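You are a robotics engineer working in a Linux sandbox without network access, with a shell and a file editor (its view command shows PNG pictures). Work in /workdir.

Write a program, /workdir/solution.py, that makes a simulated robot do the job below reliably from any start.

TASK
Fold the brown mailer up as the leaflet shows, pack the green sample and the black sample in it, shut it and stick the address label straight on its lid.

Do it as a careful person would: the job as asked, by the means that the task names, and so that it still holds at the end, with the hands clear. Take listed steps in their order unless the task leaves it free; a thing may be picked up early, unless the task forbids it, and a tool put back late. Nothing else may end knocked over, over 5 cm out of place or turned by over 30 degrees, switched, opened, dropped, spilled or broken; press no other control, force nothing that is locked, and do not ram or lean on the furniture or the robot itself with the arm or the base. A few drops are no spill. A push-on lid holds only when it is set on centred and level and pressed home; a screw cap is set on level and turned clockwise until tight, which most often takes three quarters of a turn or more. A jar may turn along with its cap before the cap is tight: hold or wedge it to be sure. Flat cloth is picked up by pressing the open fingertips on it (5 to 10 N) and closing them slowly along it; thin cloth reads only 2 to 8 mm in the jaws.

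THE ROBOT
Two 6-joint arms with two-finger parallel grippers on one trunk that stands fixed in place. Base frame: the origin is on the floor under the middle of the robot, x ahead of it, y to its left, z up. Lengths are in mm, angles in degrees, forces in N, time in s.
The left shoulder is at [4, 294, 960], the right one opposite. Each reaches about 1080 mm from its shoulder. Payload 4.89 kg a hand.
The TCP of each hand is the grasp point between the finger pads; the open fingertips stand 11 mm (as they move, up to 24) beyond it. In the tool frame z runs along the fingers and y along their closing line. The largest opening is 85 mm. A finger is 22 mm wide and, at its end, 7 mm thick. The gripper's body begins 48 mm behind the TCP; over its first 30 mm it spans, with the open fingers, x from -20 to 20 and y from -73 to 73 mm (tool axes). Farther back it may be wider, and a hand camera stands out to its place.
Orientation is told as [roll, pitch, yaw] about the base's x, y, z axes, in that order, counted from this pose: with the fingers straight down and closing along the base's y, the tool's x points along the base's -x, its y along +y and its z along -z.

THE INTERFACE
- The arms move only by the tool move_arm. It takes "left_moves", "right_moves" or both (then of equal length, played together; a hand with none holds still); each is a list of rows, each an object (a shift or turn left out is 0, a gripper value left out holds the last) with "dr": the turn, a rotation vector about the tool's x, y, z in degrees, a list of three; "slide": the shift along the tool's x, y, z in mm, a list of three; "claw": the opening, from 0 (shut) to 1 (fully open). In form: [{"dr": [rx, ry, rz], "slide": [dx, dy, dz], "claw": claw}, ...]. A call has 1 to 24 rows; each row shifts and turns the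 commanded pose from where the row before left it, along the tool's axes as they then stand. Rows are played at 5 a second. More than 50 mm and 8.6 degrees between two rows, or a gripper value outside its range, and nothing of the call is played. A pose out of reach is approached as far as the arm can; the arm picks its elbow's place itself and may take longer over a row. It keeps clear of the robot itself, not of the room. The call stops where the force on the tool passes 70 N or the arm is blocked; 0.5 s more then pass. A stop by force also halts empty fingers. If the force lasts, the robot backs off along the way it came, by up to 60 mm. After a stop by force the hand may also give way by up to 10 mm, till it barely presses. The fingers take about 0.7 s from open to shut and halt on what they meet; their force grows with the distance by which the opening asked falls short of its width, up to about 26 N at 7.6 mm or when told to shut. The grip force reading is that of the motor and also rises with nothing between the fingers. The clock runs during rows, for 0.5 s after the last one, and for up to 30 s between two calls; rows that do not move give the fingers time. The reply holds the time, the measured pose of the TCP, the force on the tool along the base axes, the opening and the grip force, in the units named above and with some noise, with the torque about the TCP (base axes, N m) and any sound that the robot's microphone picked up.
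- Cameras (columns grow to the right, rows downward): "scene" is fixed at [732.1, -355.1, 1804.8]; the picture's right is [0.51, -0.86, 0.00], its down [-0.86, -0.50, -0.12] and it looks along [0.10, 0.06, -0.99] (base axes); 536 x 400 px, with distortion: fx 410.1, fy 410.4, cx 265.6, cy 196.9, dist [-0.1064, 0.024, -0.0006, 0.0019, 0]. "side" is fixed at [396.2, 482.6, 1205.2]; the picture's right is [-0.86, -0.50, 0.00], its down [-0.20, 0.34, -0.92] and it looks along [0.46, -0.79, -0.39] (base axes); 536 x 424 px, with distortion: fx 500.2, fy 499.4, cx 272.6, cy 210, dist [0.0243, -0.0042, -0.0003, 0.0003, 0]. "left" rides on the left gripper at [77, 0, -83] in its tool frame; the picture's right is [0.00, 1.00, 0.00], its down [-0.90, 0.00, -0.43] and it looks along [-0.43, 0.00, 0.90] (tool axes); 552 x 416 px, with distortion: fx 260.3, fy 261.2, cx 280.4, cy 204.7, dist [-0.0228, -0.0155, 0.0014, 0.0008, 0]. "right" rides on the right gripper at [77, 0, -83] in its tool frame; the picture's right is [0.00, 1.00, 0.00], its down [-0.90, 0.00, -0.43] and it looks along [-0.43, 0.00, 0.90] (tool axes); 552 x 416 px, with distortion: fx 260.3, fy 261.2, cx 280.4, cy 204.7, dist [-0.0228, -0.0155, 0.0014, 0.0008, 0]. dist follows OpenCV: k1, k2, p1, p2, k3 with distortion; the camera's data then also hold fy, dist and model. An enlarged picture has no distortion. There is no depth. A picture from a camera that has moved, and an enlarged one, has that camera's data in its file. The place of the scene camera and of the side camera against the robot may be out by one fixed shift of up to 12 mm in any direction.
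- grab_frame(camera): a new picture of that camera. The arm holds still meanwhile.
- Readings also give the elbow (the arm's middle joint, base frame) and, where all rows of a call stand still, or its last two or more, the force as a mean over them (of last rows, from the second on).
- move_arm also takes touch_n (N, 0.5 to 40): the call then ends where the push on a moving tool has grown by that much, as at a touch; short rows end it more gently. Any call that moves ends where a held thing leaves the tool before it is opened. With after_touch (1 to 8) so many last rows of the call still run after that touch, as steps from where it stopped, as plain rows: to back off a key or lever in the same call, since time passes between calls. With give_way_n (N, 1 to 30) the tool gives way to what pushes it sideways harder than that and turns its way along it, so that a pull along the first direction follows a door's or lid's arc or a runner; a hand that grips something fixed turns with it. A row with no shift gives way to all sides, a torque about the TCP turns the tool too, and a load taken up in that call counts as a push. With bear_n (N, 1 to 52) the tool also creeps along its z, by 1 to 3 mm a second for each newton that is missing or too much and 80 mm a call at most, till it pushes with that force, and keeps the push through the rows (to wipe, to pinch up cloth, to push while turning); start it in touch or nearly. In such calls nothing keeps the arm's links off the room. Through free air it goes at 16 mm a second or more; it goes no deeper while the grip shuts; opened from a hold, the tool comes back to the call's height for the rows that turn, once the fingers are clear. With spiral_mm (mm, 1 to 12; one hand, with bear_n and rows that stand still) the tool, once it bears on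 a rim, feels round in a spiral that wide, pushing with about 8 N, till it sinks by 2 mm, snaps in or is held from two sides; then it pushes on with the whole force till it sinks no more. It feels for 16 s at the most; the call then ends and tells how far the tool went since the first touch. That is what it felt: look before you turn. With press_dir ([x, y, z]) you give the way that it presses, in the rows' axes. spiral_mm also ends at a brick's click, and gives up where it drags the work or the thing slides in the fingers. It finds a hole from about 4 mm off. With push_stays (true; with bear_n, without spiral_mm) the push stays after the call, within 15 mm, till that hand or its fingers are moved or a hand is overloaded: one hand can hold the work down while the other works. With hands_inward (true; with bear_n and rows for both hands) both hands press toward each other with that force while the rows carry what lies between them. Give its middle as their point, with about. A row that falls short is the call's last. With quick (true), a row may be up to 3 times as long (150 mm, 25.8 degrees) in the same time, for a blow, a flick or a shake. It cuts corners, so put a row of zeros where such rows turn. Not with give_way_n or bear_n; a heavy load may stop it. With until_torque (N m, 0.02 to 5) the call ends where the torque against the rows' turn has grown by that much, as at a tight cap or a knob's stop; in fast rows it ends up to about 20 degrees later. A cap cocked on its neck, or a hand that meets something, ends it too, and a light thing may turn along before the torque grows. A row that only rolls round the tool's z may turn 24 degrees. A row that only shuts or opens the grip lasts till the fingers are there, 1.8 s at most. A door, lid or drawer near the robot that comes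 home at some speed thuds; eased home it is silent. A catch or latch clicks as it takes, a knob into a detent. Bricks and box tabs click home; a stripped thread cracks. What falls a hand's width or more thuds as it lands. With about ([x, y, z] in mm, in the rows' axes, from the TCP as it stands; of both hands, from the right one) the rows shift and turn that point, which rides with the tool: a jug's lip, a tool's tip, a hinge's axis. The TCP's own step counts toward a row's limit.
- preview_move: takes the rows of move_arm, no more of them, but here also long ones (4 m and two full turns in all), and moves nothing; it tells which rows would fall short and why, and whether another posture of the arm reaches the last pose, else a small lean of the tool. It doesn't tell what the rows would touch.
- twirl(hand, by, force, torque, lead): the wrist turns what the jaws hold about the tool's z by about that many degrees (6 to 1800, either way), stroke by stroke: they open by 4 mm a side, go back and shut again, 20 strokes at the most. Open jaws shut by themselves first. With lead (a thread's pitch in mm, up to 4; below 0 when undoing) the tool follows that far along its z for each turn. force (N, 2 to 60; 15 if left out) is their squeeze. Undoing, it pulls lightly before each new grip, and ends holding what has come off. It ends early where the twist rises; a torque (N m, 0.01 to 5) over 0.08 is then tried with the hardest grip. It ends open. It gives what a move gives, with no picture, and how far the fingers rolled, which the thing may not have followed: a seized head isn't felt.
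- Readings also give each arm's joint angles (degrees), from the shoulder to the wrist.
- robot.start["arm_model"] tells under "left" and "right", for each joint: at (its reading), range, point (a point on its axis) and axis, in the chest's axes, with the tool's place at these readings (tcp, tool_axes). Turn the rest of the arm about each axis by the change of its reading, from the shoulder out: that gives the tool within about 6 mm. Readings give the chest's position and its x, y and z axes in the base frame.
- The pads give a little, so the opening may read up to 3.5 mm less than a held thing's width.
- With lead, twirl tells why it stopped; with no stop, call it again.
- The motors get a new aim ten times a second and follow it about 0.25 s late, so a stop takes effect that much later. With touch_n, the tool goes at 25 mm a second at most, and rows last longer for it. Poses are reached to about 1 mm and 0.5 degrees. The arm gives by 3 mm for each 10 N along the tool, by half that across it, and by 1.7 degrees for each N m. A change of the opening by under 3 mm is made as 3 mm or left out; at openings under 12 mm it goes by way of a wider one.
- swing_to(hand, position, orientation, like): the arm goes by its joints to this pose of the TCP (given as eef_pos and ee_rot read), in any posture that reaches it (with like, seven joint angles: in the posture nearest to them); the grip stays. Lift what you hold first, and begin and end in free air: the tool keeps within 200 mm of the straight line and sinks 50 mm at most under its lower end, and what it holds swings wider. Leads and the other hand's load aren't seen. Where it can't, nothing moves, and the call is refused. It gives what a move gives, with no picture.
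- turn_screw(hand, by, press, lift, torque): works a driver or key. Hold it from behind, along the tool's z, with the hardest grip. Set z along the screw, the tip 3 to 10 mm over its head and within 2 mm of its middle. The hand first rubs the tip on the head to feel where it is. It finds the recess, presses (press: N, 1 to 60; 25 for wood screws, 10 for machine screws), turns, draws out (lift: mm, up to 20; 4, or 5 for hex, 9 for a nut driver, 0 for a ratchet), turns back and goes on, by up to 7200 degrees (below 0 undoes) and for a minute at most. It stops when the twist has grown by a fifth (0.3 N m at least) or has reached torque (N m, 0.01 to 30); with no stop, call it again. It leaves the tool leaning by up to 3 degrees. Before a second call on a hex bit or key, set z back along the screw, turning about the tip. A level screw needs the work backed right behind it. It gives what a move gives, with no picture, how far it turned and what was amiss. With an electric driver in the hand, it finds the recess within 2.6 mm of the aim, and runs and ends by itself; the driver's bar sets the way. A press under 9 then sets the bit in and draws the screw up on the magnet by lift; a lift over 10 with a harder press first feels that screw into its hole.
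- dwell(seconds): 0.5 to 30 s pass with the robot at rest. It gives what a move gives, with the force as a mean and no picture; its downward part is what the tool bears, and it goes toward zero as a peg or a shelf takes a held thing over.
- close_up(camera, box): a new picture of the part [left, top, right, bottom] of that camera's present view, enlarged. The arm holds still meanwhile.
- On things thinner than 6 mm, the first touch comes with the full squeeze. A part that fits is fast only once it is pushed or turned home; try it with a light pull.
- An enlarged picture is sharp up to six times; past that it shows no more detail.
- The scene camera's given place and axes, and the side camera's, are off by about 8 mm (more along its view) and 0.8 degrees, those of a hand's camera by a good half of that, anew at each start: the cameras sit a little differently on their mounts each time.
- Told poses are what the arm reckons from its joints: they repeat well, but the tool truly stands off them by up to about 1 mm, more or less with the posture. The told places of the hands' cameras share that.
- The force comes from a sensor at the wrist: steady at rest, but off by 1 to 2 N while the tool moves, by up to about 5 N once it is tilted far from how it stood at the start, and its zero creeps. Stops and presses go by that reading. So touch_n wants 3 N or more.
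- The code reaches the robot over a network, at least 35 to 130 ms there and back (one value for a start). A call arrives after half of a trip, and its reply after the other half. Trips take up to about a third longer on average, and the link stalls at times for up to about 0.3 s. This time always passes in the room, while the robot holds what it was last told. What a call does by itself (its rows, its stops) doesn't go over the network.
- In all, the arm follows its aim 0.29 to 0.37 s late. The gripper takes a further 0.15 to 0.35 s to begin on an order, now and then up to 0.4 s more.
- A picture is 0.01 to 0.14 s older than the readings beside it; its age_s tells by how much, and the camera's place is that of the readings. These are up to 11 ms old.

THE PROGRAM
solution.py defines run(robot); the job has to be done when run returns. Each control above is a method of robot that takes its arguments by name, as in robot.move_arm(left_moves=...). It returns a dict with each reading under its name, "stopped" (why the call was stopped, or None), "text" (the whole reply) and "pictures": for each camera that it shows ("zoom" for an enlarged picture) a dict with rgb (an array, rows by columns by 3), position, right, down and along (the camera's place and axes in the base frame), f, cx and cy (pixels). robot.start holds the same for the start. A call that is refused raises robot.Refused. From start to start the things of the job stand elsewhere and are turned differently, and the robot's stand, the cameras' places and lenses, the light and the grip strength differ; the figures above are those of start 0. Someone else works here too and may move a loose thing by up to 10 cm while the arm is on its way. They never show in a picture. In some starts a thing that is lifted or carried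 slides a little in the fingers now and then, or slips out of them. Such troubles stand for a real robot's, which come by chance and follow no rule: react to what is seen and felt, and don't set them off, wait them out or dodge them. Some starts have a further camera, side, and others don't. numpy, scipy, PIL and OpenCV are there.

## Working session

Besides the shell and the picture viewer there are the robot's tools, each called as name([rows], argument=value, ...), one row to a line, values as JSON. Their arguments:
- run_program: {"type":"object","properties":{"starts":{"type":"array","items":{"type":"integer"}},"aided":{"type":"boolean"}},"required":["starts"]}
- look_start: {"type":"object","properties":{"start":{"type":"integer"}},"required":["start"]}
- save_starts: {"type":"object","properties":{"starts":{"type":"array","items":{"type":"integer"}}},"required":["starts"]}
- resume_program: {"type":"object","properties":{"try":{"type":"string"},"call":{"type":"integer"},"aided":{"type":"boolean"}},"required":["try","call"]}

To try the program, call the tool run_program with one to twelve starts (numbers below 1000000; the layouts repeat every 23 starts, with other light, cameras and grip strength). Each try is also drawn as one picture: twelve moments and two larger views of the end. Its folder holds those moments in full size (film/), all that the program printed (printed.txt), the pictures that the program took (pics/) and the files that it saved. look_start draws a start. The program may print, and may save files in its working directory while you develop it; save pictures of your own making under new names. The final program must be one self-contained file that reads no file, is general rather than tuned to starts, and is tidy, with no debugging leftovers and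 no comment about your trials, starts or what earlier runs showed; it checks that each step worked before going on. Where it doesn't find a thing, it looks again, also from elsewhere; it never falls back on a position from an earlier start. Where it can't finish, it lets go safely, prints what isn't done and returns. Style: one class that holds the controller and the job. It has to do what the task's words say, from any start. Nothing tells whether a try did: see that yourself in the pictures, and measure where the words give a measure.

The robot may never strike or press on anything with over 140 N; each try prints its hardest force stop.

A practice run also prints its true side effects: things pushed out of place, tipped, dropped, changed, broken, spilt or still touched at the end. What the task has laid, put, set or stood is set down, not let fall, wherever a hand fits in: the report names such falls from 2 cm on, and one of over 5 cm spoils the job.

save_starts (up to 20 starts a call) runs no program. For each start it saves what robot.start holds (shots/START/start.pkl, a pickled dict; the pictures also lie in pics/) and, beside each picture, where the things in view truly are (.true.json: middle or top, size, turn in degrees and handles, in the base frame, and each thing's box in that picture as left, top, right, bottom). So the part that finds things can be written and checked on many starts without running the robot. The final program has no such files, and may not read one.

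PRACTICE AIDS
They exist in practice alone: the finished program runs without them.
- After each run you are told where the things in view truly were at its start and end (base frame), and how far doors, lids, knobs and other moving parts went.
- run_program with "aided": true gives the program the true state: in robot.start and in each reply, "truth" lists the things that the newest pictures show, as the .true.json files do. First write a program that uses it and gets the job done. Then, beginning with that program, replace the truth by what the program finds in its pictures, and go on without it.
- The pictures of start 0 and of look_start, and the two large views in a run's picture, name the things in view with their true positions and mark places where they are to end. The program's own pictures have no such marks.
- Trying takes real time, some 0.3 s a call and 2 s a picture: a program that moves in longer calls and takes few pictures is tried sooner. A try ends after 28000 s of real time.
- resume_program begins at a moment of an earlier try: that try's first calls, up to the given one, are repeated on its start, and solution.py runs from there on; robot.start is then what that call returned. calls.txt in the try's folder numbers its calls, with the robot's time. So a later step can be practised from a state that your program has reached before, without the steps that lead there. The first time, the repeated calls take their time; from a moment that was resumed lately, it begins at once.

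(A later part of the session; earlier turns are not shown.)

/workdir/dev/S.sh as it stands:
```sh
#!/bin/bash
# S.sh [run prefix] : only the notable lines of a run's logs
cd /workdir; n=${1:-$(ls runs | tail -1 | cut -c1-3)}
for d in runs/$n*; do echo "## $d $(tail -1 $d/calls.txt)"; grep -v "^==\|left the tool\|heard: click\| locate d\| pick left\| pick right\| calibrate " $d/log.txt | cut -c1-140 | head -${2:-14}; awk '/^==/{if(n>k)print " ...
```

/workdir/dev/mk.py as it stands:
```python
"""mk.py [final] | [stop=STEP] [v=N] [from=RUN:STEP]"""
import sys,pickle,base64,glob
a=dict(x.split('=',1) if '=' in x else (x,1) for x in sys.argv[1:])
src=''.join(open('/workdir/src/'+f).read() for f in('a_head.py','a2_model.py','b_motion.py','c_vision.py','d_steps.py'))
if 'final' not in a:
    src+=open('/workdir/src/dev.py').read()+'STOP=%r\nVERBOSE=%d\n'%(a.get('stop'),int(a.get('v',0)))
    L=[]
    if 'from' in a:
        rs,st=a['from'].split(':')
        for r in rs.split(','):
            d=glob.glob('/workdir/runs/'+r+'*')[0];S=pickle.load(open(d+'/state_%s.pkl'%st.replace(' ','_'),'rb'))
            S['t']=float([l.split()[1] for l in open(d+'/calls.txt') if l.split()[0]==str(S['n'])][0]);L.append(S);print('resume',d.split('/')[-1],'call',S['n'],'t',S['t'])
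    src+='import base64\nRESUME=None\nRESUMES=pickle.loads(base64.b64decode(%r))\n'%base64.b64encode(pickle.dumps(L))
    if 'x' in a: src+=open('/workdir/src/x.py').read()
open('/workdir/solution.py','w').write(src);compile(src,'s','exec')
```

run_program(starts=[69,67,72,77,82,71,75,73], aided=true)

```text
start 69: the program ran to its end; ended at 160 s after 114 calls; force stops 0; side effects: none; picture: runs/061_start69/film.png
truly, at the start (base frame, mm): brown mailer middle [731.0, -270.0, 731.0], turned -95.0 degrees; green sample middle [933.0, 70.0, 738.0], turned 49.0 degrees; brown mailer inside top [735.0, -270.0, 733.0], turned -95.0 degrees; black sample middle [907.0, -84.0, 738.0], turned -73.0 degrees; address label middle [939.0, -631.0, 806.0], turned -89.0 degrees; brown mailer right inner wall middle [715.0, -447.0, 731.0], turned to -0.0 degrees (shut 90.0, open 0.0); brown mailer right wall top middle [718.0, -415.0, 731.0], turned to -0.0 degrees (shut 90.0, open 0.0); brown mailer right front ear middle [653.0, -361.0, 731.0], turned to -0.0 degrees (shut 90.0, open 0.0); brown mailer right outer wall middle [721.0, -383.0, 731.0], turned to -0.0 degrees (shut 90.0, open 0.0); brown mailer right back ear middle [791.0, -373.0, 731.0], turned to 0.0 degrees (shut 90.0, open 0.0); brown mailer left inner wall middle [747.0, -93.0, 731.0], turned to -0.0 degrees (shut 90.0, open 0.0); brown mailer left front ear middle [671.0, -167.0, 731.0], turned to -0.0 degrees (shut 90.0, open 0.0); brown mailer front wall middle [661.0, -264.0, 731.0], turned to -0.0 degrees (shut 90.0, open 0.0); brown mailer left wall top middle [744.0, -125.0, 731.0], turned to -0.0 degrees (shut 90.0, open 0.0); brown mailer left outer wall middle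 [741.0, -158.0, 731.0], turned to -0.0 degrees (shut 90.0, open 0.0); brown mailer right lid wing middle [862.0, -375.0, 731.0], turned to 0.0 degrees (shut 90.0, open 0.0)
truly, at the end (base frame, mm): brown mailer middle [715.0, -152.0, 732.0], turned 90.0 degrees; green sample middle [808.0, 108.0, 738.0], turned 0.0 degrees; brown mailer inside top [711.0, -152.0, 733.0], turned 90.0 degrees; black sample middle [910.0, 108.0, 738.0], turned 0.0 degrees; address label middle [939.0, -631.0, 806.0], turned -89.0 degrees; brown mailer left lid wing middle [575.0, -245.0, 731.0], turned to 0.1 degrees (shut 90.0, open 0.0); brown mailer right lid wing middle [575.0, -59.0, 731.0], turned to 0.0 degrees (shut 90.0, open 0.0); brown mailer left back ear middle [645.0, -249.0, 732.0], turned to 0.1 degrees (shut 90.0, open 0.0); brown mailer right back ear middle [645.0, -54.0, 731.0], turned to 0.0 degrees (shut 90.0, open 0.0); brown mailer left inner wall middle [715.0, -330.0, 732.0], turned to 0.1 degrees (shut 90.0, open 0.0); brown mailer right inner wall middle [714.0, 26.0, 732.0], turned to 0.0 degrees (shut 90.0, open 0.0); brown mailer tuck flap middle [509.0, -152.0, 731.0], turned to -0.0 degrees (shut 90.0, open 0.0); brown mailer left wall top middle [715.0, -298.0, 732.0], turned to -0.0 degrees (shut 90.0, open 0.0); brown mailer right wall top middle [714.0, -6.0, 732.0], turned to 0.1 degrees (shut 90.0, open 0.0); brown mailer lid middle [574.0, -152.0, 731.0], turned to 0.0 degrees (shut 90.0, open 0.0); brown mailer left outer wall middle [715.0, -265.0, 732.0], turned to -0.1 degrees (shut 90.0, open 0.0)
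truly, parts that move: brown mailer right inner wall turns from 90 (shut) to 0 (open) degrees: -0 at the start, -0 to -0 on the way, 0 at the end; brown mailer right wall top turns from 90 (shut) to 0 (open) degrees: -0 at the start, -0 to 0.1 on the way, 0.1 at the end; brown mailer right front ear turns from 90 (shut) to 0 (open) degrees: -0 at the start, -0 to 0.1 on the way, 0.1 at the end; brown mailer right outer wall turns from 90 (shut) to 0 (open) degrees: -0 at the start, -0 to -0 on the way, -0 at the end; brown mailer right back ear turns from 90 (shut) to 0 (open) degrees: 0 at the start, 0 to 0 on the way, 0 at the end; brown mailer left inner wall turns from 90 (shut) to 0 (open) degrees: -0 at the start, -0 to 0.1 on the way, 0.1 at the end; brown mailer left front ear turns from 90 (shut) to 0 (open) degrees: -0 at the start, -0 to -0 on the way, 0 at the end; brown mailer front wall turns from 90 (shut) to 0 (open) degrees: -0 at the start, -0 to -0 on the way, 0 at the end

start 67: the program ran to its end; ended at 158 s after 113 calls; force stops 0; side effects: none; picture: runs/061_start67/film.png
truly, at the start (base frame, mm): brown mailer middle [757.0, -318.0, 731.0], turned -72.0 degrees; green sample middle [891.0, -32.0, 738.0], turned 10.0 degrees; brown mailer inside top [761.0, -317.0, 733.0], turned -72.0 degrees; black sample middle [960.0, -127.0, 738.0], turned 152.0 degrees; address label middle [886.0, -549.0, 806.0], turned -112.0 degrees; brown mailer front wall middle [690.0, -340.0, 731.0], turned to 0.0 degrees (shut 90.0, open 0.0); brown mailer left inner wall middle [701.0, -149.0, 731.0], turned to -0.0 degrees (shut 90.0, open 0.0); brown mailer right front ear middle [722.0, -432.0, 731.0], turned to -0.0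 degrees (shut 90.0, open 0.0); brown mailer left wall top middle [711.0, -179.0, 731.0], turned to -0.0 degrees (shut 90.0, open 0.0); brown mailer left front ear middle [661.0, -247.0, 731.0], turned to -0.0 degrees (shut 90.0, open 0.0); brown mailer left outer wall middle [722.0, -211.0, 731.0], turned to -0.0 degrees (shut 90.0, open 0.0); brown mailer right outer wall middle [793.0, -425.0, 731.0], turned to -0.0 degrees (shut 90.0, open 0.0); brown mailer right wall top middle [803.0, -456.0, 731.0], turned to -0.0 degrees (shut 90.0, open 0.0)
truly, at the end (base frame, mm): brown mailer middle [717.0, -152.0, 732.0], turned 90.0 degrees; green sample middle [807.0, 108.0, 738.0], turned 0.0 degrees; brown mailer inside top [713.0, -152.0, 733.0], turned 90.0 degrees; black sample middle [910.0, 107.0, 738.0], turned 180.0 degrees; address label middle [886.0, -549.0, 806.0], turned -112.0 degrees; brown mailer left lid wing middle [577.0, -244.0, 731.0], turned to 0.0 degrees (shut 90.0, open 0.0); brown mailer right lid wing middle [578.0, -59.0, 731.0], turned to 0.0 degrees (shut 90.0, open 0.0); brown mailer left back ear middle [648.0, -249.0, 732.0], turned to 0.0 degrees (shut 90.0, open 0.0); brown mailer right back ear middle [648.0, -54.0, 732.0], turned to 0.0 degrees (shut 90.0, open 0.0); brown mailer left inner wall middle [717.0, -330.0, 732.0], turned to 0.1 degrees (shut 90.0, open 0.0); brown mailer tuck flap middle [511.0, -151.0, 731.0], turned to -0.0 degrees (shut 90.0, open 0.0); brown mailer right inner wall middle [718.0, 26.0, 732.0], turned to 0.0 degrees (shut 90.0, open 0.0); brown mailer left wall top middle [717.0, -298.0, 732.0], turned to -0.1 degrees (shut 90.0, open 0.0); brown mailer right wall top middle [717.0, -6.0, 732.0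], turned to 0.1 degrees (shut 90.0, open 0.0); brown mailer lid middle [577.0, -151.0, 731.0], turned to 0.0 degrees (shut 90.0, open 0.0); brown mailer left outer wall middle [717.0, -265.0, 732.0], turned to -0.0 degrees (shut 90.0, open 0.0)
truly, parts that move: brown mailer front wall turns from 90 (shut) to 0 (open) degrees: 0 at the start, 0 to 0.1 on the way, 0.1 at the end; brown mailer left inner wall turns from 90 (shut) to 0 (open) degrees: -0 at the start, -0 to 0.3 on the way, 0.1 at the end; brown mailer right front ear turns from 90 (shut) to 0 (open) degrees: -0 at the start, -0 to 0.1 on the way, 0.1 at the end; brown mailer left wall top turns from 90 (shut) to 0 (open) degrees: -0 at the start, -0.1 to 0.1 on the way, -0.1 at the end; brown mailer left front ear turns from 90 (shut) to 0 (open) degrees: -0 at the start, -0 to -0 on the way, 0 at the end; brown mailer left outer wall turns from 90 (shut) to 0 (open) degrees: -0 at the start, -0.1 to -0 on the way, -0 at the end; brown mailer right outer wall turns from 90 (shut) to 0 (open) degrees: -0 at the start, -0 to -0 on the way, 0 at the end; brown mailer right wall top turns from 90 (shut) to 0 (open) degrees: -0 at the start, -0 to 0.1 on the way, 0.1 at the end

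start 72: the program ran to its end; ended at 209 s after 149 calls; force stops 0; side effects: none; picture: runs/061_start72/film.png
truly, at the start (base frame, mm): brown mailer middle [736.0, -434.0, 731.0], turned -88.0 degrees; green sample middle [653.0, -154.0, 738.0], turned 96.0 degrees; brown mailer inside top [740.0, -434.0, 733.0], turned -88.0 degrees; black sample middle [792.0, -169.0, 738.0], turned 9.0 degrees; address label middle [792.0, -656.0, 806.0], turned -122.0 degrees; brown mailer right front ear middle [670.0, -534.0, 731.0], turned to -0.0 degrees (shut 90.0, open 0.0); brown mailer front wall middle [665.0, -437.0, 731.0], turned to 0.0 degrees (shut 90.0, open 0.0); brown mailer left inner wall middle [730.0, -257.0, 731.0], turned to -0.0 degrees (shut 90.0, open 0.0); brown mailer right wall top middle [741.0, -580.0, 731.0], turned to -0.0 degrees (shut 90.0, open 0.0); brown mailer right outer wall middle [740.0, -547.0, 731.0], turned to -0.0 degrees (shut 90.0, open 0.0); brown mailer right inner wall middle [742.0, -612.0, 731.0], turned to -0.0 degrees (shut 90.0, open 0.0); brown mailer left wall top middle [731.0, -289.0, 731.0], turned to -0.0 degrees (shut 90.0, open 0.0); brown mailer left front ear middle [663.0, -339.0, 731.0], turned to -0.0 degrees (shut 90.0, open 0.0); brown mailer left outer wall middle [732.0, -322.0, 731.0], turned to -0.0 degrees (shut 90.0, open 0.0)
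truly, at the end (base frame, mm): brown mailer middle [668.0, -150.0, 732.0], turned 90.0 degrees; green sample middle [758.0, 108.0, 738.0], turned 180.0 degrees; brown mailer inside top [664.0, -150.0, 733.0], turned 90.0 degrees; black sample middle [861.0, 107.0, 738.0], turned 0.0 degrees; address label middle [792.0, -656.0, 806.0], turned -122.0 degrees; brown mailer left lid wing middle [528.0, -244.0, 731.0], turned to 0.0 degrees (shut 90.0, open 0.0); brown mailer right lid wing middle [528.0, -58.0, 731.0], turned to 0.0 degrees (shut 90.0, open 0.0); brown mailer left back ear middle [599.0, -248.0, 732.0], turned to 0.0 degrees (shut 90.0, open 0.0); brown mailer right back ear middle [598.0, -53.0, 732.0], turned to 0.0 degrees (shut 90.0, open 0.0); brown mailer left inner wall middle [668.0, -328.0, 732.0], turned to 0.1 degrees (shut 90.0, open 0.0); brown mailer right inner wall middle [667.0, 27.0, 732.0], turned to -0.0 degrees (shut 90.0, open 0.0); brown mailer left wall top middle [668.0, -296.0, 732.0], turned to -0.0 degrees (shut 90.0, open 0.0); brown mailer right wall top middle [667.0, -5.0, 732.0], turned to 0.3 degrees (shut 90.0, open 0.0); brown mailer left outer wall middle [668.0, -263.0, 732.0], turned to -0.1 degrees (shut 90.0, open 0.0); brown mailer right outer wall middle [667.0, -37.0, 732.0], turned to -0.0 degrees (shut 90.0, open 0.0); brown mailer tuck flap middle [461.0, -151.0, 731.0], turned to -0.0 degrees (shut 90.0, open 0.0)
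truly, parts that move: brown mailer right front ear turns from 90 (shut) to 0 (open) degrees: -0 at the start, -0 to 0.1 on the way, 0.1 at the end; brown mailer front wall turns from 90 (shut) to 0 (open) degrees: 0 at the start, 0 to 0.1 on the way, 0.1 at the end; brown mailer left inner wall turns from 90 (shut) to 0 (open) degrees: -0 at the start, -0 to 0.1 on the way, 0.1 at the end; brown mailer right wall top turns from 90 (shut) to 0 (open) degrees: -0 at the start, -0 to 0.3 on the way, 0.3 at the end; brown mailer right outer wall turns from 90 (shut) to 0 (open) degrees: -0 at the start, -0 to -0 on the way, -0 at the end; brown mailer right inner wall turns from 90 (shut) to 0 (open) degrees: -0 at the start, -0 to -0 on the way, -0 at the end; brown mailer left wall top turns from 90 (shut) to 0 (open) degrees: -0 at the start, -0 to -0 on the way, -0 at the end; brown mailer left front ear turns from 90 (shut) to 0 (open) degrees: -0 at the start, -0 to -0 on the way, 0 at the end

start 77: the program ran to its end; ended at 181 s after 133 calls; force stops 0; side effects: none; picture: runs/061_start77/film.png
truly, at the start (base frame, mm): brown mailer middle [717.0, -356.0, 731.0], turned -85.0 degrees; green sample middle [701.0, -55.0, 738.0], turned 19.0 degrees; brown mailer inside top [721.0, -355.0, 733.0], turned -85.0 degrees; black sample middle [822.0, -68.0, 738.0], turned 64.0 degrees; address label middle [788.0, -587.0, 806.0], turned -75.0 degrees; brown mailer left inner wall middle [703.0, -178.0, 731.0], turned to -0.0 degrees (shut 90.0, open 0.0); brown mailer right front ear middle [656.0, -459.0, 731.0], turned to -0.0 degrees (shut 90.0, open 0.0); brown mailer front wall middle [647.0, -361.0, 731.0], turned to 0.0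 degrees (shut 90.0, open 0.0); brown mailer left wall top middle [705.0, -210.0, 731.0], turned to -0.0 degrees (shut 90.0, open 0.0); brown mailer left front ear middle [640.0, -264.0, 731.0], turned to -0.0 degrees (shut 90.0, open 0.0); brown mailer left outer wall middle [708.0, -243.0, 731.0], turned to -0.0 degrees (shut 90.0, open 0.0); brown mailer right outer wall middle [726.0, -468.0, 731.0], turned to -0.0 degrees (shut 90.0, open 0.0); brown mailer right wall top middle [729.0, -501.0, 731.0], turned to -0.0 degrees (shut 90.0, open 0.0); brown mailer right inner wall middle [732.0, -533.0, 731.0], turned to -0.0 degrees (shut 90.0, open 0.0); brown mailer left back ear middle [778.0, -253.0, 731.0], turned to 0.0 degrees (shut 90.0, open 0.0); brown mailer right back ear middle [794.0, -447.0, 731.0], turned to 0.0 degrees (shut 90.0, open 0.0)
truly, at the end (base frame, mm): brown mailer middle [669.0, -151.0, 732.0], turned 90.0 degrees; green sample middle [756.0, 110.0, 738.0], turned 0.0 degrees; brown mailer inside top [665.0, -151.0, 733.0], turned 90.0 degrees; black sample middle [860.0, 109.0, 738.0], turned 0.0 degrees; address label middle [788.0, -587.0, 806.0], turned -75.0 degrees; brown mailer left lid wing middle [529.0, -243.0, 731.0], turned to 0.1 degrees (shut 90.0, open 0.0); brown mailer right lid wing middle [530.0, -57.0, 731.0], turned to 0.0 degrees (shut 90.0, open 0.0); brown mailer left back ear middle [599.0, -248.0, 732.0], turned to 0.1 degrees (shut 90.0, open 0.0); brown mailer right back ear middle [600.0, -53.0, 732.0], turned to 0.0 degrees (shut 90.0, open 0.0); brown mailer left inner wall middle [667.0, -329.0, 732.0], turned to 0.1 degrees (shut 90.0, open 0.0); brown mailer right inner wall middle [670.0, 27.0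, 732.0], turned to 0.0 degrees (shut 90.0, open 0.0); brown mailer left wall top middle [668.0, -297.0, 732.0], turned to 0.0 degrees (shut 90.0, open 0.0); brown mailer right wall top middle [670.0, -5.0, 732.0], turned to 0.1 degrees (shut 90.0, open 0.0); brown mailer left outer wall middle [668.0, -264.0, 732.0], turned to -0.1 degrees (shut 90.0, open 0.0); brown mailer right outer wall middle [670.0, -38.0, 732.0], turned to -0.0 degrees (shut 90.0, open 0.0); brown mailer tuck flap middle [463.0, -150.0, 731.0], turned to -0.0 degrees (shut 90.0, open 0.0)
truly, parts that move: brown mailer left inner wall turns from 90 (shut) to 0 (open) degrees: -0 at the start, -0 to 0.1 on the way, 0.1 at the end; brown mailer right front ear turns from 90 (shut) to 0 (open) degrees: -0 at the start, -0 to -0 on the way, 0 at the end; brown mailer front wall turns from 90 (shut) to 0 (open) degrees: 0 at the start, 0 to 0 on the way, 0 at the end; brown mailer left wall top turns from 90 (shut) to 0 (open) degrees: -0 at the start, -0 to -0 on the way, 0 at the end; brown mailer left front ear turns from 90 (shut) to 0 (open) degrees: -0 at the start, -0 to -0 on the way, 0 at the end; brown mailer left outer wall turns from 90 (shut) to 0 (open) degrees: -0 at the start, -0.1 to -0 on the way, -0.1 at the end; brown mailer right outer wall turns from 90 (shut) to 0 (open) degrees: -0 at the start, -0 to -0 on the way, -0 at the end; brown mailer right wall top turns from 90 (shut) to 0 (open) degrees: -0 at the start, -0 to 0.1 on the way, 0.1 at the end

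start 82: the program ran to its end; ended at 167 s after 115 calls; force stops 0; side effects: none; picture: runs/061_start82/film.png
truly, at the start (base frame, mm): brown mailer middle [807.0, -414.0, 732.0], turned -128.0 degrees; green sample middle [829.0, 34.0, 738.0], turned 30.0 degrees; brown mailer inside top [810.0, -417.0, 733.0], turned -128.0 degrees; black sample middle [827.0, -195.0, 738.0], turned -42.0 degrees; address label middle [869.0, -633.0, 806.0], turned -115.0 degrees; brown mailer right front ear middle [693.0, -449.0, 732.0], turned to 0.0 degrees (shut 90.0, open 0.0); brown mailer right inner wall middle [698.0, -555.0, 732.0], turned to -0.0 degrees (shut 90.0, open 0.0); brown mailer right wall top middle [718.0, -530.0, 732.0], turned to -0.0 degrees (shut 90.0, open 0.0); brown mailer right outer wall middle [738.0, -504.0, 732.0], turned to -0.0 degrees (shut 90.0, open 0.0); brown mailer front wall middle [751.0, -371.0, 732.0], turned to -0.0 degrees (shut 90.0, open 0.0); brown mailer right back ear middle [802.0, -534.0, 731.0], turned to 0.0 degrees (shut 90.0, open 0.0); brown mailer left front ear middle [812.0, -295.0, 732.0], turned to -0.0 degrees (shut 90.0, open 0.0)
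truly, at the end (base frame, mm): brown mailer middle [717.0, -150.0, 732.0], turned 90.0 degrees; green sample middle [805.0, 113.0, 738.0], turned -4.0 degrees; brown mailer inside top [713.0, -150.0, 733.0], turned 90.0 degrees; black sample middle [908.0, 108.0, 738.0], turned 0.0 degrees; address label middle [869.0, -633.0, 806.0], turned -115.0 degrees; brown mailer right lid wing middle [578.0, -56.0, 731.0], turned to 0.0 degrees (shut 90.0, open 0.0); brown mailer left lid wing middle [577.0, -242.0, 731.0], turned to 0.0 degrees (shut 90.0, open 0.0); brown mailer left back ear middle [647.0, -247.0, 732.0], turned to 0.1 degrees (shut 90.0, open 0.0); brown mailer right back ear middle [648.0, -52.0, 732.0], turned to 0.0 degrees (shut 90.0, open 0.0); brown mailer left inner wall middle [716.0, -327.0, 732.0], turned to 0.0 degrees (shut 90.0, open 0.0); brown mailer right inner wall middle [718.0, 28.0, 732.0], turned to 0.1 degrees (shut 90.0, open 0.0); brown mailer tuck flap middle [511.0, -148.0, 731.0], turned to -0.0 degrees (shut 90.0, open 0.0); brown mailer left wall top middle [716.0, -295.0, 732.0], turned to 0.0 degrees (shut 90.0, open 0.0); brown mailer right wall top middle [717.0, -4.0, 732.0], turned to 0.1 degrees (shut 90.0, open 0.0); brown mailer lid middle [576.0, -149.0, 731.0], turned to 0.0 degrees (shut 90.0, open 0.0); brown mailer left outer wall middle [716.0, -263.0, 732.0], turned to 0.0 degrees (shut 90.0, open 0.0)
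truly, parts that move: brown mailer right front ear turns from 90 (shut) to 0 (open) degrees: 0 at the start, 0 to 0 on the way, 0 at the end; brown mailer right inner wall turns from 90 (shut) to 0 (open) degrees: -0 at the start, -0.1 to 0.2 on the way, 0.1 at the end; brown mailer right wall top turns from 90 (shut) to 0 (open) degrees: -0 at the start, -0 to 0.3 on the way, 0.1 at the end; brown mailer right outer wall turns from 90 (shut) to 0 (open) degrees: -0 at the start, -0.1 to -0 on the way, -0.1 at the end; brown mailer front wall turns from 90 (shut) to 0 (open) degrees: -0 at the start, -0 to -0 on the way, 0 at the end; brown mailer right back ear turns from 90 (shut) to 0 (open) degrees: 0 at the start, 0 to 0 on the way, 0 at the end; brown mailer left front ear turns from 90 (shut) to 0 (open) degrees: -0 at the start, -0 to 0.1 on the way, 0.1 at the end; brown mailer back wall turns from 90 (shut) to 0 (open) degrees: 0 at the start, -0.2 to 0.1 on the way, -0.2 at the end

start 71: the program ran to its end; ended at 153 s after 114 calls; force stops 0; side effects: none; picture: runs/061_start71/film.png
truly, at the start (base frame, mm): brown mailer middle [756.0, -356.0, 731.0], turned 138.0 degrees; green sample middle [716.0, -15.0, 738.0], turned 151.0 degrees; brown mailer inside top [753.0, -359.0, 733.0], turned 138.0 degrees; black sample middle [745.0, -147.0, 738.0], turned 175.0 degrees; address label middle [672.0, -696.0, 806.0], turned -67.0 degrees; brown mailer right lid wing middle [593.0, -396.0, 731.0], turned to 0.0 degrees (shut 90.0, open 0.0); brown mailer tuck flap middle [617.0, -508.0, 731.0], turned to -0.0 degrees (shut 90.0, open 0.0); brown mailer right back ear middle [637.0, -341.0, 731.0], turned to 0.0 degrees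 (shut 90.0, open 0.0); brown mailer lid middle [661.0, -460.0, 731.0], turned to -0.0 degrees (shut 90.0, open 0.0); brown mailer right inner wall middle [625.0, -236.0, 731.0], turned to -0.0 degrees (shut 90.0, open 0.0); brown mailer right wall top middle [648.0, -258.0, 731.0], turned to -0.0 degrees (shut 90.0, open 0.0); brown mailer back wall middle [708.0, -409.0, 731.0], turned to -0.0 degrees (shut 90.0, open 0.0); brown mailer right front ear middle [730.0, -239.0, 731.0], turned to -0.0 degrees (shut 90.0, open 0.0); brown mailer right outer wall middle [672.0, -280.0, 731.0], turned to -0.0 degrees (shut 90.0, open 0.0); brown mailer left lid wing middle [730.0, -522.0, 731.0], turned to 0.0 degrees (shut 90.0, open 0.0)
truly, at the end (base frame, mm): brown mailer middle [667.0, -151.0, 732.0], turned 90.0 degrees; green sample middle [759.0, 110.0, 738.0], turned -180.0 degrees; brown mailer inside top [663.0, -151.0, 733.0], turned 90.0 degrees; black sample middle [861.0, 107.0, 738.0], turned 180.0 degrees; address label middle [672.0, -696.0, 806.0], turned -67.0 degrees; brown mailer left lid wing middle [528.0, -244.0, 731.0], turned to 0.0 degrees (shut 90.0, open 0.0); brown mailer right lid wing middle [528.0, -58.0, 731.0], turned to 0.0 degrees (shut 90.0, open 0.0); brown mailer left back ear middle [598.0, -248.0, 732.0], turned to 0.0 degrees (shut 90.0, open 0.0); brown mailer right back ear middle [598.0, -53.0, 732.0], turned to 0.1 degrees (shut 90.0, open 0.0); brown mailer left inner wall middle [667.0, -329.0, 732.0], turned to 0.0 degrees (shut 90.0, open 0.0); brown mailer right inner wall middle [668.0, 27.0, 732.0], turned to -0.0 degrees (shut 90.0, open 0.0); brown mailer left wall top middle [667.0, -297.0, 732.0], turned to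 0.0 degrees (shut 90.0, open 0.0); brown mailer right wall top middle [668.0, -5.0, 732.0], turned to 0.0 degrees (shut 90.0, open 0.0); brown mailer left outer wall middle [667.0, -264.0, 732.0], turned to -0.0 degrees (shut 90.0, open 0.0); brown mailer right outer wall middle [668.0, -38.0, 732.0], turned to 0.0 degrees (shut 90.0, open 0.0); brown mailer tuck flap middle [461.0, -151.0, 731.0], turned to -0.0 degrees (shut 90.0, open 0.0)
truly, parts that move: brown mailer right lid wing turns from 90 (shut) to 0 (open) degrees: 0 at the start, 0 to 0 on the way, 0 at the end; brown mailer tuck flap turns from 90 (shut) to 0 (open) degrees: -0 at the start, -0 to -0 on the way, -0 at the end; brown mailer right back ear turns from 90 (shut) to 0 (open) degrees: 0 at the start, 0 to 0.1 on the way, 0.1 at the end; brown mailer lid turns from 90 (shut) to 0 (open) degrees: -0 at the start, -0 to -0 on the way, 0 at the end; brown mailer right inner wall turns from 90 (shut) to 0 (open) degrees: -0 at the start, -0 to -0 on the way, -0 at the end; brown mailer right wall top turns from 90 (shut) to 0 (open) degrees: -0 at the start, -0 to -0 on the way, 0 at the end; brown mailer back wall turns from 90 (shut) to 0 (open) degrees: -0 at the start, -0.2 to 0.1 on the way, -0.2 at the end; brown mailer right front ear turns from 90 (shut) to 0 (open) degrees: -0 at the start, -0 to 0.1 on the way, 0.1 at the end

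start 75: the program ran to its end; ended at 151 s after 114 calls; force stops 0; side effects: none; picture: runs/061_start75/film.png
truly, at the start (base frame, mm): brown mailer middle [763.0, -319.0, 731.0], turned 1.0 degrees; green sample middle [685.0, -26.0, 738.0], turned 8.0 degrees; brown mailer inside top [763.0, -315.0, 733.0], turned 1.0 degrees; black sample middle [801.0, 6.0, 738.0], turned -56.0 degrees; address label middle [827.0, -690.0, 806.0], turned -67.0 degrees; brown mailer left inner wall middle [585.0, -322.0, 731.0], turned to -0.0 degrees (shut 90.0, open 0.0); brown mailer left wall top middle [617.0, -322.0, 731.0], turned to -0.0 degrees (shut 90.0, open 0.0); brown mailer left front ear middle [666.0, -390.0, 731.0], turned to -0.0 degrees (shut 90.0, open 0.0); brown mailer tuck flap middle [758.0, -113.0, 731.0], turned to -0.0 degrees (shut 90.0, open 0.0); brown mailer left outer wall middle [650.0, -321.0, 731.0], turned to -0.0 degrees (shut 90.0, open 0.0); brown mailer left lid wing middle [667.0, -181.0, 731.0], turned to 0.0 degrees (shut 90.0, open 0.0); brown mailer left back ear middle [664.0, -251.0, 731.0], turned to 0.0 degrees (shut 90.0, open 0.0); brown mailer lid middle [760.0, -178.0, 731.0], turned to -0.0 degrees (shut 90.0, open 0.0); brown mailer front wall middle [764.0, -389.0, 731.0], turned to 0.0 degrees (shut 90.0, open 0.0)
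truly, at the end (base frame, mm): brown mailer middle [670.0, -151.0, 732.0], turned 90.0 degrees; green sample middle [860.0, 107.0, 738.0], turned 0.0 degrees; brown mailer inside top [666.0, -151.0, 733.0], turned 90.0 degrees; black sample middle [757.0, 114.0, 738.0], turned -7.0 degrees; address label middle [827.0, -690.0, 806.0], turned -67.0 degrees; brown mailer left lid wing middle [531.0, -245.0, 731.0], turned to 0.0 degrees (shut 90.0, open 0.0); brown mailer right lid wing middle [530.0, -59.0, 731.0], turned to 0.0 degrees (shut 90.0, open 0.0); brown mailer left back ear middle [601.0, -249.0, 732.0], turned to 0.0 degrees (shut 90.0, open 0.0); brown mailer right back ear middle [600.0, -54.0, 732.0], turned to 0.1 degrees (shut 90.0, open 0.0); brown mailer right inner wall middle [669.0, 27.0, 732.0], turned to 0.0 degrees (shut 90.0, open 0.0); brown mailer left inner wall middle [671.0, -329.0, 732.0], turned to -0.0 degrees (shut 90.0, open 0.0); brown mailer left wall top middle [671.0, -297.0, 732.0], turned to -0.0 degrees (shut 90.0, open 0.0); brown mailer right wall top middle [669.0, -5.0, 732.0], turned to 0.0 degrees (shut 90.0, open 0.0); brown mailer left outer wall middle [670.0, -264.0, 732.0], turned to 0.0 degrees (shut 90.0, open 0.0); brown mailer right outer wall middle [669.0, -38.0, 732.0], turned to -0.0 degrees (shut 90.0, open 0.0); brown mailer tuck flap middle [464.0, -152.0, 731.0], turned to -0.0 degrees (shut 90.0, open 0.0)
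truly, parts that move: brown mailer left inner wall turns from 90 (shut) to 0 (open) degrees: -0 at the start, -0 to -0 on the way, -0 at the end; brown mailer left wall top turns from 90 (shut) to 0 (open) degrees: -0 at the start, -0 to -0 on the way, -0 at the end; brown mailer left front ear turns from 90 (shut) to 0 (open) degrees: -0 at the start, -0 to -0 on the way, 0 at the end; brown mailer tuck flap turns from 90 (shut) to 0 (open) degrees: -0 at the start, -0 to -0 on the way, -0 at the end; brown mailer left outer wall turns from 90 (shut) to 0 (open) degrees: -0 at the start, -0.1 to -0 on the way, 0 at the end; brown mailer left lid wing turns from 90 (shut) to 0 (open) degrees: 0 at the start, 0 to 0 on the way, 0 at the end; brown mailer left back ear turns from 90 (shut) to 0 (open) degrees: 0 at the start, 0 to 0 on the way, 0 at the end; brown mailer lid turns from 90 (shut) to 0 (open) degrees: -0 at the start, -0 to -0 on the way, 0 at the end

start 73: the program ran to its end; ended at 158 s after 114 calls; force stops 0; side effects: none; picture: runs/061_start73/film.png
truly, at the start (base frame, mm): brown mailer middle [830.0, -401.0, 731.0], turned 80.0 degrees; green sample middle [839.0, 83.0, 738.0], turned 87.0 degrees; brown mailer inside top [826.0, -401.0, 733.0], turned 80.0 degrees; black sample middle [783.0, -138.0, 738.0], turned -15.0 degrees; address label middle [849.0, -677.0, 806.0], turned -78.0 degrees; brown mailer tuck flap middle [627.0, -366.0, 731.0], turned to -0.0 degrees (shut 90.0, open 0.0); brown mailer left lid wing middle [677.0, -469.0, 731.0], turned to 0.0 degrees (shut 90.0, open 0.0); brown mailer lid middle [692.0, -377.0, 731.0], turned to -0.0 degrees (shut 90.0, open 0.0); brown mailer left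 back ear middle [745.0, -485.0, 731.0], turned to 0.0 degrees (shut 90.0, open 0.0); brown mailer back wall middle [760.0, -389.0, 731.0], turned to -0.0 degrees (shut 90.0, open 0.0); brown mailer right lid wing middle [709.0, -286.0, 731.0], turned to 0.0 degrees (shut 90.0, open 0.0)
truly, at the end (base frame, mm): brown mailer middle [716.0, -149.0, 732.0], turned 89.0 degrees; green sample middle [806.0, 109.0, 738.0], turned 0.0 degrees; brown mailer inside top [712.0, -149.0, 733.0], turned 89.0 degrees; black sample middle [908.0, 109.0, 738.0], turned 0.0 degrees; address label middle [849.0, -677.0, 806.0], turned -78.0 degrees; brown mailer right lid wing middle [578.0, -54.0, 731.0], turned to 0.1 degrees (shut 90.0, open 0.0); brown mailer left lid wing middle [574.0, -239.0, 731.0], turned to 0.0 degrees (shut 90.0, open 0.0); brown mailer right back ear middle [648.0, -50.0, 732.0], turned to 0.1 degrees (shut 90.0, open 0.0); brown mailer left back ear middle [644.0, -246.0, 731.0], turned to 0.0 degrees (shut 90.0, open 0.0); brown mailer left inner wall middle [712.0, -327.0, 732.0], turned to -0.0 degrees (shut 90.0, open 0.0); brown mailer tuck flap middle [509.0, -145.0, 731.0], turned to -0.0 degrees (shut 90.0, open 0.0); brown mailer right inner wall middle [719.0, 28.0, 732.0], turned to 0.0 degrees (shut 90.0, open 0.0); brown mailer left wall top middle [713.0, -295.0, 732.0], turned to 0.4 degrees (shut 90.0, open 0.0); brown mailer right wall top middle [719.0, -4.0, 732.0], turned to -0.0 degrees (shut 90.0, open 0.0); brown mailer lid middle [575.0, -147.0, 731.0], turned to -0.0 degrees (shut 90.0, open 0.0); brown mailer left outer wall middle [713.0, -262.0, 732.0], turned to 0.0 degrees (shut 90.0, open 0.0)
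truly, parts that move: brown mailer tuck flap turns from 90 (shut) to 0 (open) degrees: -0 at the start, -0 to -0 on the way, -0 at the end; brown mailer left lid wing turns from 90 (shut) to 0 (open) degrees: 0 at the start, 0 to 0 on the way, 0 at the end; brown mailer lid turns from 90 (shut) to 0 (open) degrees: -0 at the start, -0.1 to -0 on the way, -0 at the end; brown mailer left back ear turns from 90 (shut) to 0 (open) degrees: 0 at the start, 0 to 0 on the way, 0 at the end; brown mailer back wall turns from 90 (shut) to 0 (open) degrees: -0 at the start, -0.2 to -0 on the way, -0.2 at the end; brown mailer right lid wing turns from 90 (shut) to 0 (open) degrees: 0 at the start, 0 to 0.1 on the way, 0.1 at the end; brown mailer right back ear turns from 90 (shut) to 0 (open) degrees: 0 at the start, 0 to 0.1 on the way, 0.1 at the end; brown mailer left outer wall turns from 90 (shut) to 0 (open) degrees: -0 at the start, -0 to -0 on the way, 0 at the end
```

```bash
cd /workdir && bash dev/S.sh 061; grep -h "locate d" runs/061*/log.txt | cut -c1-100; cat src/c_vision.py
```

```text
## runs/061_start67 113 157.8 s move_arm
The mailer is folded, packed, shut and labelled.
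## runs/061_start69 114 159.6 s move_arm
The mailer is folded, packed, shut and labelled.
## runs/061_start71 114 152.6 s move_arm
The mailer is folded, packed, shut and labelled.
## runs/061_start72 149 209.2 s move_arm
Moving the green sample aside: the load slipped out of the fingers
The mailer is folded, packed, shut and labelled.
## runs/061_start73 114 157.6 s move_arm
The mailer is folded, packed, shut and labelled.
## runs/061_start75 114 150.5 s move_arm
The mailer is folded, packed, shut and labelled.
## runs/061_start77 133 180.7 s move_arm
The mailer is folded, packed, shut and labelled.
## runs/061_start82 115 166.8 s move_arm
The mailer is folded, packed, shut and labelled.
23:42:21
  #54 t74 locate d109 y-318 yaw-71.7 err(-0.7 -0.0 0.3) m0.98 FW=0/0 BW=-0/-0
  #73 t98 locate d97 y-176 yaw-71.6 err(-0.7 0.2 0.4) m0.98 FW=1/0 BW=-1
  #96 t137 locate d69 y-151 yaw89.9 err(-0.9 1.0 -0.1) m0.95 FW=-0 BW=1
  #54 t74 locate d83 y-270 yaw-94.9 err(0.0 0.2 0.1) m0.98 FW=-0/-0 BW=-0/-0
  #73 t97 locate d100 y-175 yaw-94.8 err(-0.4 0.4 0.2) m0.96 FW=3/-0 BW=-0
  #97 t138 locate d66 y-151 yaw90.1 err(-0.5 0.9 0.1) m0.97 FW=0 BW=0
  #54 t72 locate d158 y-357 yaw137.6 err(-0.1 -0.5 -0.4) m0.99 FW=-0 BW=-0/-0
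  #74 t97 locate d83 y-183 yaw143.8 err(-0.5 0.3 -0.2) m0.98 FW=-0 BW=-1/0
  #97 t131 locate d69 y-151 yaw90.0 err(-0.1 0.1 0.0) m0.96 FW=-0 BW=0
  #70 t96 locate d138 y-434 yaw-88.1 err(-0.3 -0.2 -0.1) m0.98 FW=1/0 BW=-0/-0
  #89 t121 locate d87 y-410 yaw-88.4 err(-0.1 -0.3 -0.4) m0.98 FW=-1/0 BW=-0/-0
  #109 t148 locate d100 y-176 yaw-87.7 err(-0.1 1.5 0.3) m0.94 FW=2/0 BW=-0
  #132 t188 locate d69 y-149 yaw90.2 err(-1.2 0.7 0.2) m0.95 FW=0 BW=0
  #54 t74 locate d182 y-402 yaw80.1 err(0.4 -0.9 0.1) m0.97 FW=-0 BW=1/-0
  #74 t102 locate d102 y-175 yaw79.8 err(-1.0 0.3 -0.2) m0.98 FW=0 BW=0/-0
  #97 t136 locate d66 y-149 yaw88.9 err(-1.5 -0.1 -0.1) m0.96 FW=-0 BW=0
  #54 t67 locate d165 y-319 yaw1.3 err(0.7 -0.3 0.3) m0.97 FW=-0/0 BW=0/-0
  #73 t90 locate d96 y-199 yaw9.4 err(-0.2 -0.6 0.4) m0.97 FW=-0/0 BW=-0/-0
  #97 t130 locate d71 y-151 yaw90.5 err(-0.1 -0.1 0.5) m0.92 FW=0 BW=1
  #54 t73 locate d119 y-356 yaw-85.5 err(0.3 -0.1 -0.5) m0.98 FW=0/0 BW=-0/-0
  #73 t95 locate d67 y-334 yaw-86.0 err(0.0 -0.2 -0.0) m0.98 FW=-1/-0 BW=-1/-0
  #92 t120 locate d98 y-174 yaw-86.4 err(0.2 0.2 -0.4) m0.97 FW=1/0 BW=-1
  #116 t159 locate d71 y-150 yaw89.4 err(0.1 0.5 -0.6) m0.96 FW=-1 BW=0
  #54 t74 locate d159 y-415 yaw-127.6 err(-0.6 -0.7 0.4) m0.97 FW=1/-0 BW=-0
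  #74 t103 locate d174 y-191 yaw-138.5 err(-0.6 -0.2 0.5) m0.96 FW=1 BW=-1
  #98 t145 locate d69 y-149 yaw89.7 err(-0.8 0.9 -0.3) m0.96 FW=-1 BW=-0

    @staticmethod
    def read(image, pixels, outside=0.0):
        pixels = pixels.astype(np.float32)
        return cv2.remap(image, pixels[..., 0], pixels[..., 1], cv2.INTER_LINEAR, borderValue=(outside,) * 4)

    def clear(self, view, points):
        """Which points lie within the picture and are not hidden by the robot."""
        place, axes = self.eye(view)
        pixels, rays = self.project(view, points), points - place
        seen = ((pixels > 3) & (pixels < np.array(view["rgb"].shape[1::-1]) - 4)).all(-1) & (rays @ axes[2] > 20)
        length = np.linalg.norm(rays, axis=-1, keepdims=True)
        balls = view["robot"][np.linalg.norm(view["robot"][:, :3] - place, axis=1) > view["robot"][:, 3] + 15]
        centres, radii = balls[:, :3] - place, balls[:, 3]
        ahead = rays / length @ centres.T
        return seen & ~((ahead > 0) & (ahead < length + radii) & ((centres ** 2).sum(1) - ahead ** 2 < radii ** 2)).any(-1)

    def before_table_front(self, view, points):
        """Which points are seen against the table's front face, which is as brown as the card."""
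        place = self.eye(view)[0]
        heights = place[2] + (points[:, 2] - place[2]) * (self.edge - place[0]) / (points[:, 0] - place[0]) - self.table
        return (0 < place[0] < self.edge) & (heights > -45) & (heights < 4)

    def grid(self, xs, ys, height=0.0):
        return np.stack([*np.meshgrid(xs, ys, indexing="ij"), np.full((len(xs), len(ys)), self.table + height)], -1)

    def develop(self, view):
        """Adds the picture's warmth (log of red over blue), greenness and lightness, against the table's grey."""
        red, green, blue = cv2.split(np.log(cv2.GaussianBlur(view["rgb"].astype(np.float32), (0, 0), 0.7) + 3))
        tones = cv2.merge([red - blue, green - red, green])
        if view["camera"] not in self.grey:
            points = self.grid(np.arange(660, 930, 10), np.arange(-700, 120, 10))
            table = self.read(tones, self.project(view, points))[self.clear(view, points)]
            self.grey[view["camera"]] = np.median(table[abs(table[:, 0] - np.percentile(table[:, 0], 30)) < 0.08], 0)
        view["warmth"], view["green"], view["light"] = cv2.split(tones - self.grey[view["camera"]])
        return view

    def tone(self, view, thing):
        """The picture as a likeness, from 0 to 1, to the thing's colour."""
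        kind = thing["kind"]
        if kind not in view:
            if kind == "mailer":
                image = view["warmth"] / 0.5
            elif kind == "green sample":
                image = view["green"] / 0.45
            elif kind in ("black sample", "feeder"):
                image = -view["light"] - 2 * np.maximum(view["green"], 0) - 3 * np.maximum(view["warmth"] - 0.1, 0)
                image /= 0.55 if kind == "feeder" else 1.05
            else:
                size = int(12 * view["f"] / np.linalg.norm(self.middle(thing) - view["position"])) * 2 + 1
                image = cv2.morphologyEx(view["light"], cv2.MORPH_CLOSE, cv2.getStructuringElement(cv2.MORPH_ELLIPSE, (size, size))) / 0.35
            view[kind] = np.clip(image, 0, 1.6 if kind == "black sample" else 1)
        return view[kind]

    def presence(self, view, thing):
        return np.clip((self.tone(view, thing) - 0.64) * 5, -1, 1)

    # ------------------------------------------------------------------ shapes
    # A thing is a dict: its kind, x, y, yaw, the height z of its underside, the angles of its hinges and maybe a pitch.

    def middle(self, thing):
        return np.array([thing["x"], thing["y"], self.table + thing["z"] + THICKNESS[thing["kind"]] / 2])

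    def frames(self, thing):
        """The axes and origin of each panel's mid-plane in the base frame."""
        frames = {}
        for name, (parent, point, axis, _) in PANELS[thing["kind"]].items():
            if parent is None:
                frames[name] = turn(Z, thing["yaw"]) @ turn(Y, thing.get("pitch", 0)), self.middle(thing)
            else:
                (axes, origin), fold = frames[parent], turn(axis, thing[name])
                frames[name] = axes @ fold, origin + axes @ (point - fold @ point)
        return frames

    def solids(self, thing):
        """The corners of each panel."""
        rims, half = RIMS[thing["kind"]], THICKNESS[thing["kind"]] / 2 * Z
        return [np.r_[rims[name][0] + half, rims[name][0] - half] @ axes.T + origin
                for name, (axes, origin) in self.frames(thing).items()]

    def rim_points(self, thing):
        """Points on the panels' rims, with the way along the rim, outward and to the upper face."""
        parts = []
        for name, (axes, origin) in self.frames(thing).items():
            part = RIMS[thing["kind"]][name][1] @ axes.T
            part[:, 0] += origin
            across = np.broadcast_to(axes[:, 2] * THICKNESS[thing["kind"]] / 2, (len(part), 1, 3))
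            parts.append(np.concatenate([part, across], 1))
        return np.concatenate(parts)

    @staticmethod
    def paint(polygons, shape):
        mask = np.zeros(shape, np.uint8)
        for polygon in polygons:
            cv2.fillConvexPoly(mask, cv2.convexHull(np.clip(polygon * 16, -1e6, 1e6).astype(np.int32)), 1, shift=4)
        return mask

    def outline(self, view, thing, reach):
        """The rim points on the thing's outline in a picture: their index, face, pixel and outward normal,
        how far along that normal (within reach, in pixels) the picture has an edge, and whether it has one."""
        points, along, outward, across = self.rim_points(thing).transpose(1, 0, 2)
        middle = self.project(view, points)
        tangent = self.project(view, points + along) - middle
        normals = tangent[:, ::-1] * (1, -1) / (np.linalg.norm(tangent, axis=1, keepdims=True) + 1e-9)
        normals *= np.sign(((self.project(view, points + outward) - middle) * normals).sum(1, keepdims=True))
        face = np.sign(((self.project(view, points + across) - middle) * normals).sum(1, keepdims=True))
        pixels = self.project(view, points + face * across)
        mask = self.paint([self.project(view, solid) * 2 for solid in self.solids(thing)], np.array(view["rgb"].shape[:2]) * 2)
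        cover = self.read(mask, 2 * (pixels[:, None] + np.c_[[-2, 1, 2.5, 4, reach / 2 + 4]] * normals[:, None]))
        free = self.clear(view, points) & ~self.before_table_front(view, points)
        index = np.flatnonzero((cover[:, 0] > 0) & (cover[:, 1:].max(1) == 0) & free)
        offsets, fall = self.steps_down(self.tone(view, thing), pixels, normals, reach)
        return index, face[index], pixels[index], normals[index], offsets[index], fall[index] > 0.2

    def steps_down(self, image, pixels, normals, reach):
        """Where an image falls most along each normal within reach, and by how much."""
        offsets = np.arange(-reach - 3, reach + 3.1, 0.5)
        profile = self.read(image, pixels[:, None] + offsets[:, None] * normals[:, None], np.nan)
        fall = cv2.filter2D(np.nan_to_num(profile), -1, np.float32([[1] * 6 + [0] + [-1] * 6]) / 6)[:, 6:-6]
        best = np.clip((fall * (1 - 0.3 * (offsets[6:-6] / reach) ** 2)).argmax(1), 1, fall.shape[1] - 2)
        before, peak, after = (fall[np.arange(len(best)), best + i] for i in (-1, 0, 1))
        fine = np.clip(0.5 * (after - before) / np.maximum(2 * peak - before - after, 1e-6), -1, 1)
        return (best + fine) / 2 - reach, np.where(np.isnan(profile).any(1), 0, peak)

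    def match(self, views, thing, within=2.0):
        """The share of the thing's visible outline that the pictures bear out."""
        edges = [self.outline(view, thing, within + 3)[4:] for view in views]
        return sum((found & (abs(offsets) < within)).sum() for offsets, found in edges) / max(sum(len(e[0]) for e in edges), 1)

    def cover(self, views, thing):
        """The area in which the thing would cover its own colour, less that in which it would cover another."""
        solids, area = self.solids(thing), 0.0
        for view in views:
            mask = self.paint([self.project(view, solid) for solid in solids], view["rgb"].shape[:2])
            scale = (self.middle(thing) - view["position"]) @ view["axes"][2] / view["f"]
            area += self.presence(view, thing)[mask > 0].sum() * scale ** 2
        return area

    def fit(self, views, thing, spread, mounts=()):
        """Fits the outline to the pictures. Spread gives the free items and how far each may be off;
        mounts names the cameras whose seats on their mounts are fitted too."""
        thing, keys = dict(thing), list(spread)
        sigma = np.r_[list(spread.values()), [8, 8, 8, 0.8, 0.8, 0.8] * len(mounts)]

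        def get():
            return np.concatenate([[thing[key] for key in keys], *(self.mount[camera] for camera in mounts)])

        def put(values):
            thing.update(zip(keys, values))
            self.mount.update(zip(mounts, values[len(keys):].reshape(-1, 6)))

        def pixels(edges):
            points = self.rim_points(thing)
            return np.concatenate([self.project(view, points[index, 0] + face * points[index, 3])
                                   for view, (index, face, *_) in zip(views, edges)])

        prior = np.r_[get()[:len(keys)], np.zeros(6 * len(mounts))]
        for reach in (14, 14, 9, 6, 4, 3, 3):
            edges = [self.outline(view, thing, reach) for view in views]
            start, normals, offsets, found = (np.concatenate([edge[i] for edge in edges]) for i in (2, 3, 4, 5))
            values, slopes = get(), []
            for change in np.eye(len(values)) * 0.05:
                put(values + change)
                slopes.append(((pixels(edges) - start) * normals).sum(1) / 0.05)
            slopes, step = np.array(slopes).T, np.zeros(len(values))
            for scale in (reach, reach / 2, reach / 4, reach / 4):
                weight = found / (1 + ((offsets - slopes @ step) / scale) ** 2) ** 2 / 4
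                step = np.linalg.solve(slopes.T * weight @ slopes + np.diag(sigma ** -2),
                                       slopes.T * weight @ offsets + (prior - values) / sigma ** 2)
            put(values + step)
        return thing

    def search(self, view, thing, radius, span):
        """The thing, shifted within radius and turned within span to where it best covers its colour in a picture."""
        cell, half, border = {"mailer": (4, 68, 9), "feeder": (4, 34, 9)}.get(thing["kind"], (2, 34, 13))
        steps = cell * np.arange(-half - radius // cell, half + radius // cell + 1)
        points = self.grid(thing["x"] + steps, thing["y"] + steps, thing["z"])
        seen = self.read(self.presence(view, thing), self.project(view, points)) * self.clear(view, points)
        if thing["kind"] != "mailer":
            seen[points[..., 0] < self.edge - 30] = -1
        eye, best = self.eye(view)[0], (-np.inf,)
        for yaw in thing["yaw"] + np.arange(-span, span + 1, 4):
            shadows = [eye + (solid - eye) * (eye[2] - points[0, 0, 2]) / (eye[2] - solid[:, 2:])
                       for solid in self.solids({**thing, "yaw": yaw})]
            mask = self.paint([((s[:, :2] - (thing["x"], thing["y"])) / cell + half)[:, ::-1] for s in shadows], (2 * half + 1,) * 2)
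            ring = cv2.dilate(mask, np.ones((border, border), np.uint8)) - mask
            score = cv2.matchTemplate(seen.astype(np.float32), mask.astype(np.float32) - ring, cv2.TM_CCORR)
            i, j = np.unravel_index(score.argmax(), score.shape)
            best = max(best, (score[i, j], *points[i + half, j + half, :2], yaw))
        return {**thing, "x": best[1], "y": best[2], "yaw": best[3]}

    def front_edge(self, views):
        """The x at which the table's grey begins, before the workplace."""
        xs = np.arange(480.0, 780)
        points, profiles = self.grid(xs, WORK_Y + np.arange(-200, 200, 5)), []
        for view in views:
            pixels = self.project(view, points)
            blank = self.paint([self.project(view, solid) for solid in self.solids(self.box)], view["rgb"].shape[:2])
            free = self.clear(view, points) & (self.read(cv2.dilate(blank, np.ones((7, 7), np.uint8)), pixels) == 0)
            profiles.append(np.ma.masked_array(np.clip(self.read(view["warmth"], pixels), 0, 0.5), ~free))
        profile = np.ma.median(np.ma.concatenate(profiles, 1), 1).filled(0)
        fall = np.convolve(profile, [-1] * 6 + [0] + [1] * 6, "valid") / 6
        if fall.max() < 0.1:
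            raise RuntimeError("the table's edge isn't to be seen")
        return xs[6 + fall.argmax()]
```

```bash
cd /workdir && python3 dev/mk.py && cp -r src src_061
```

```text
(no output)
```

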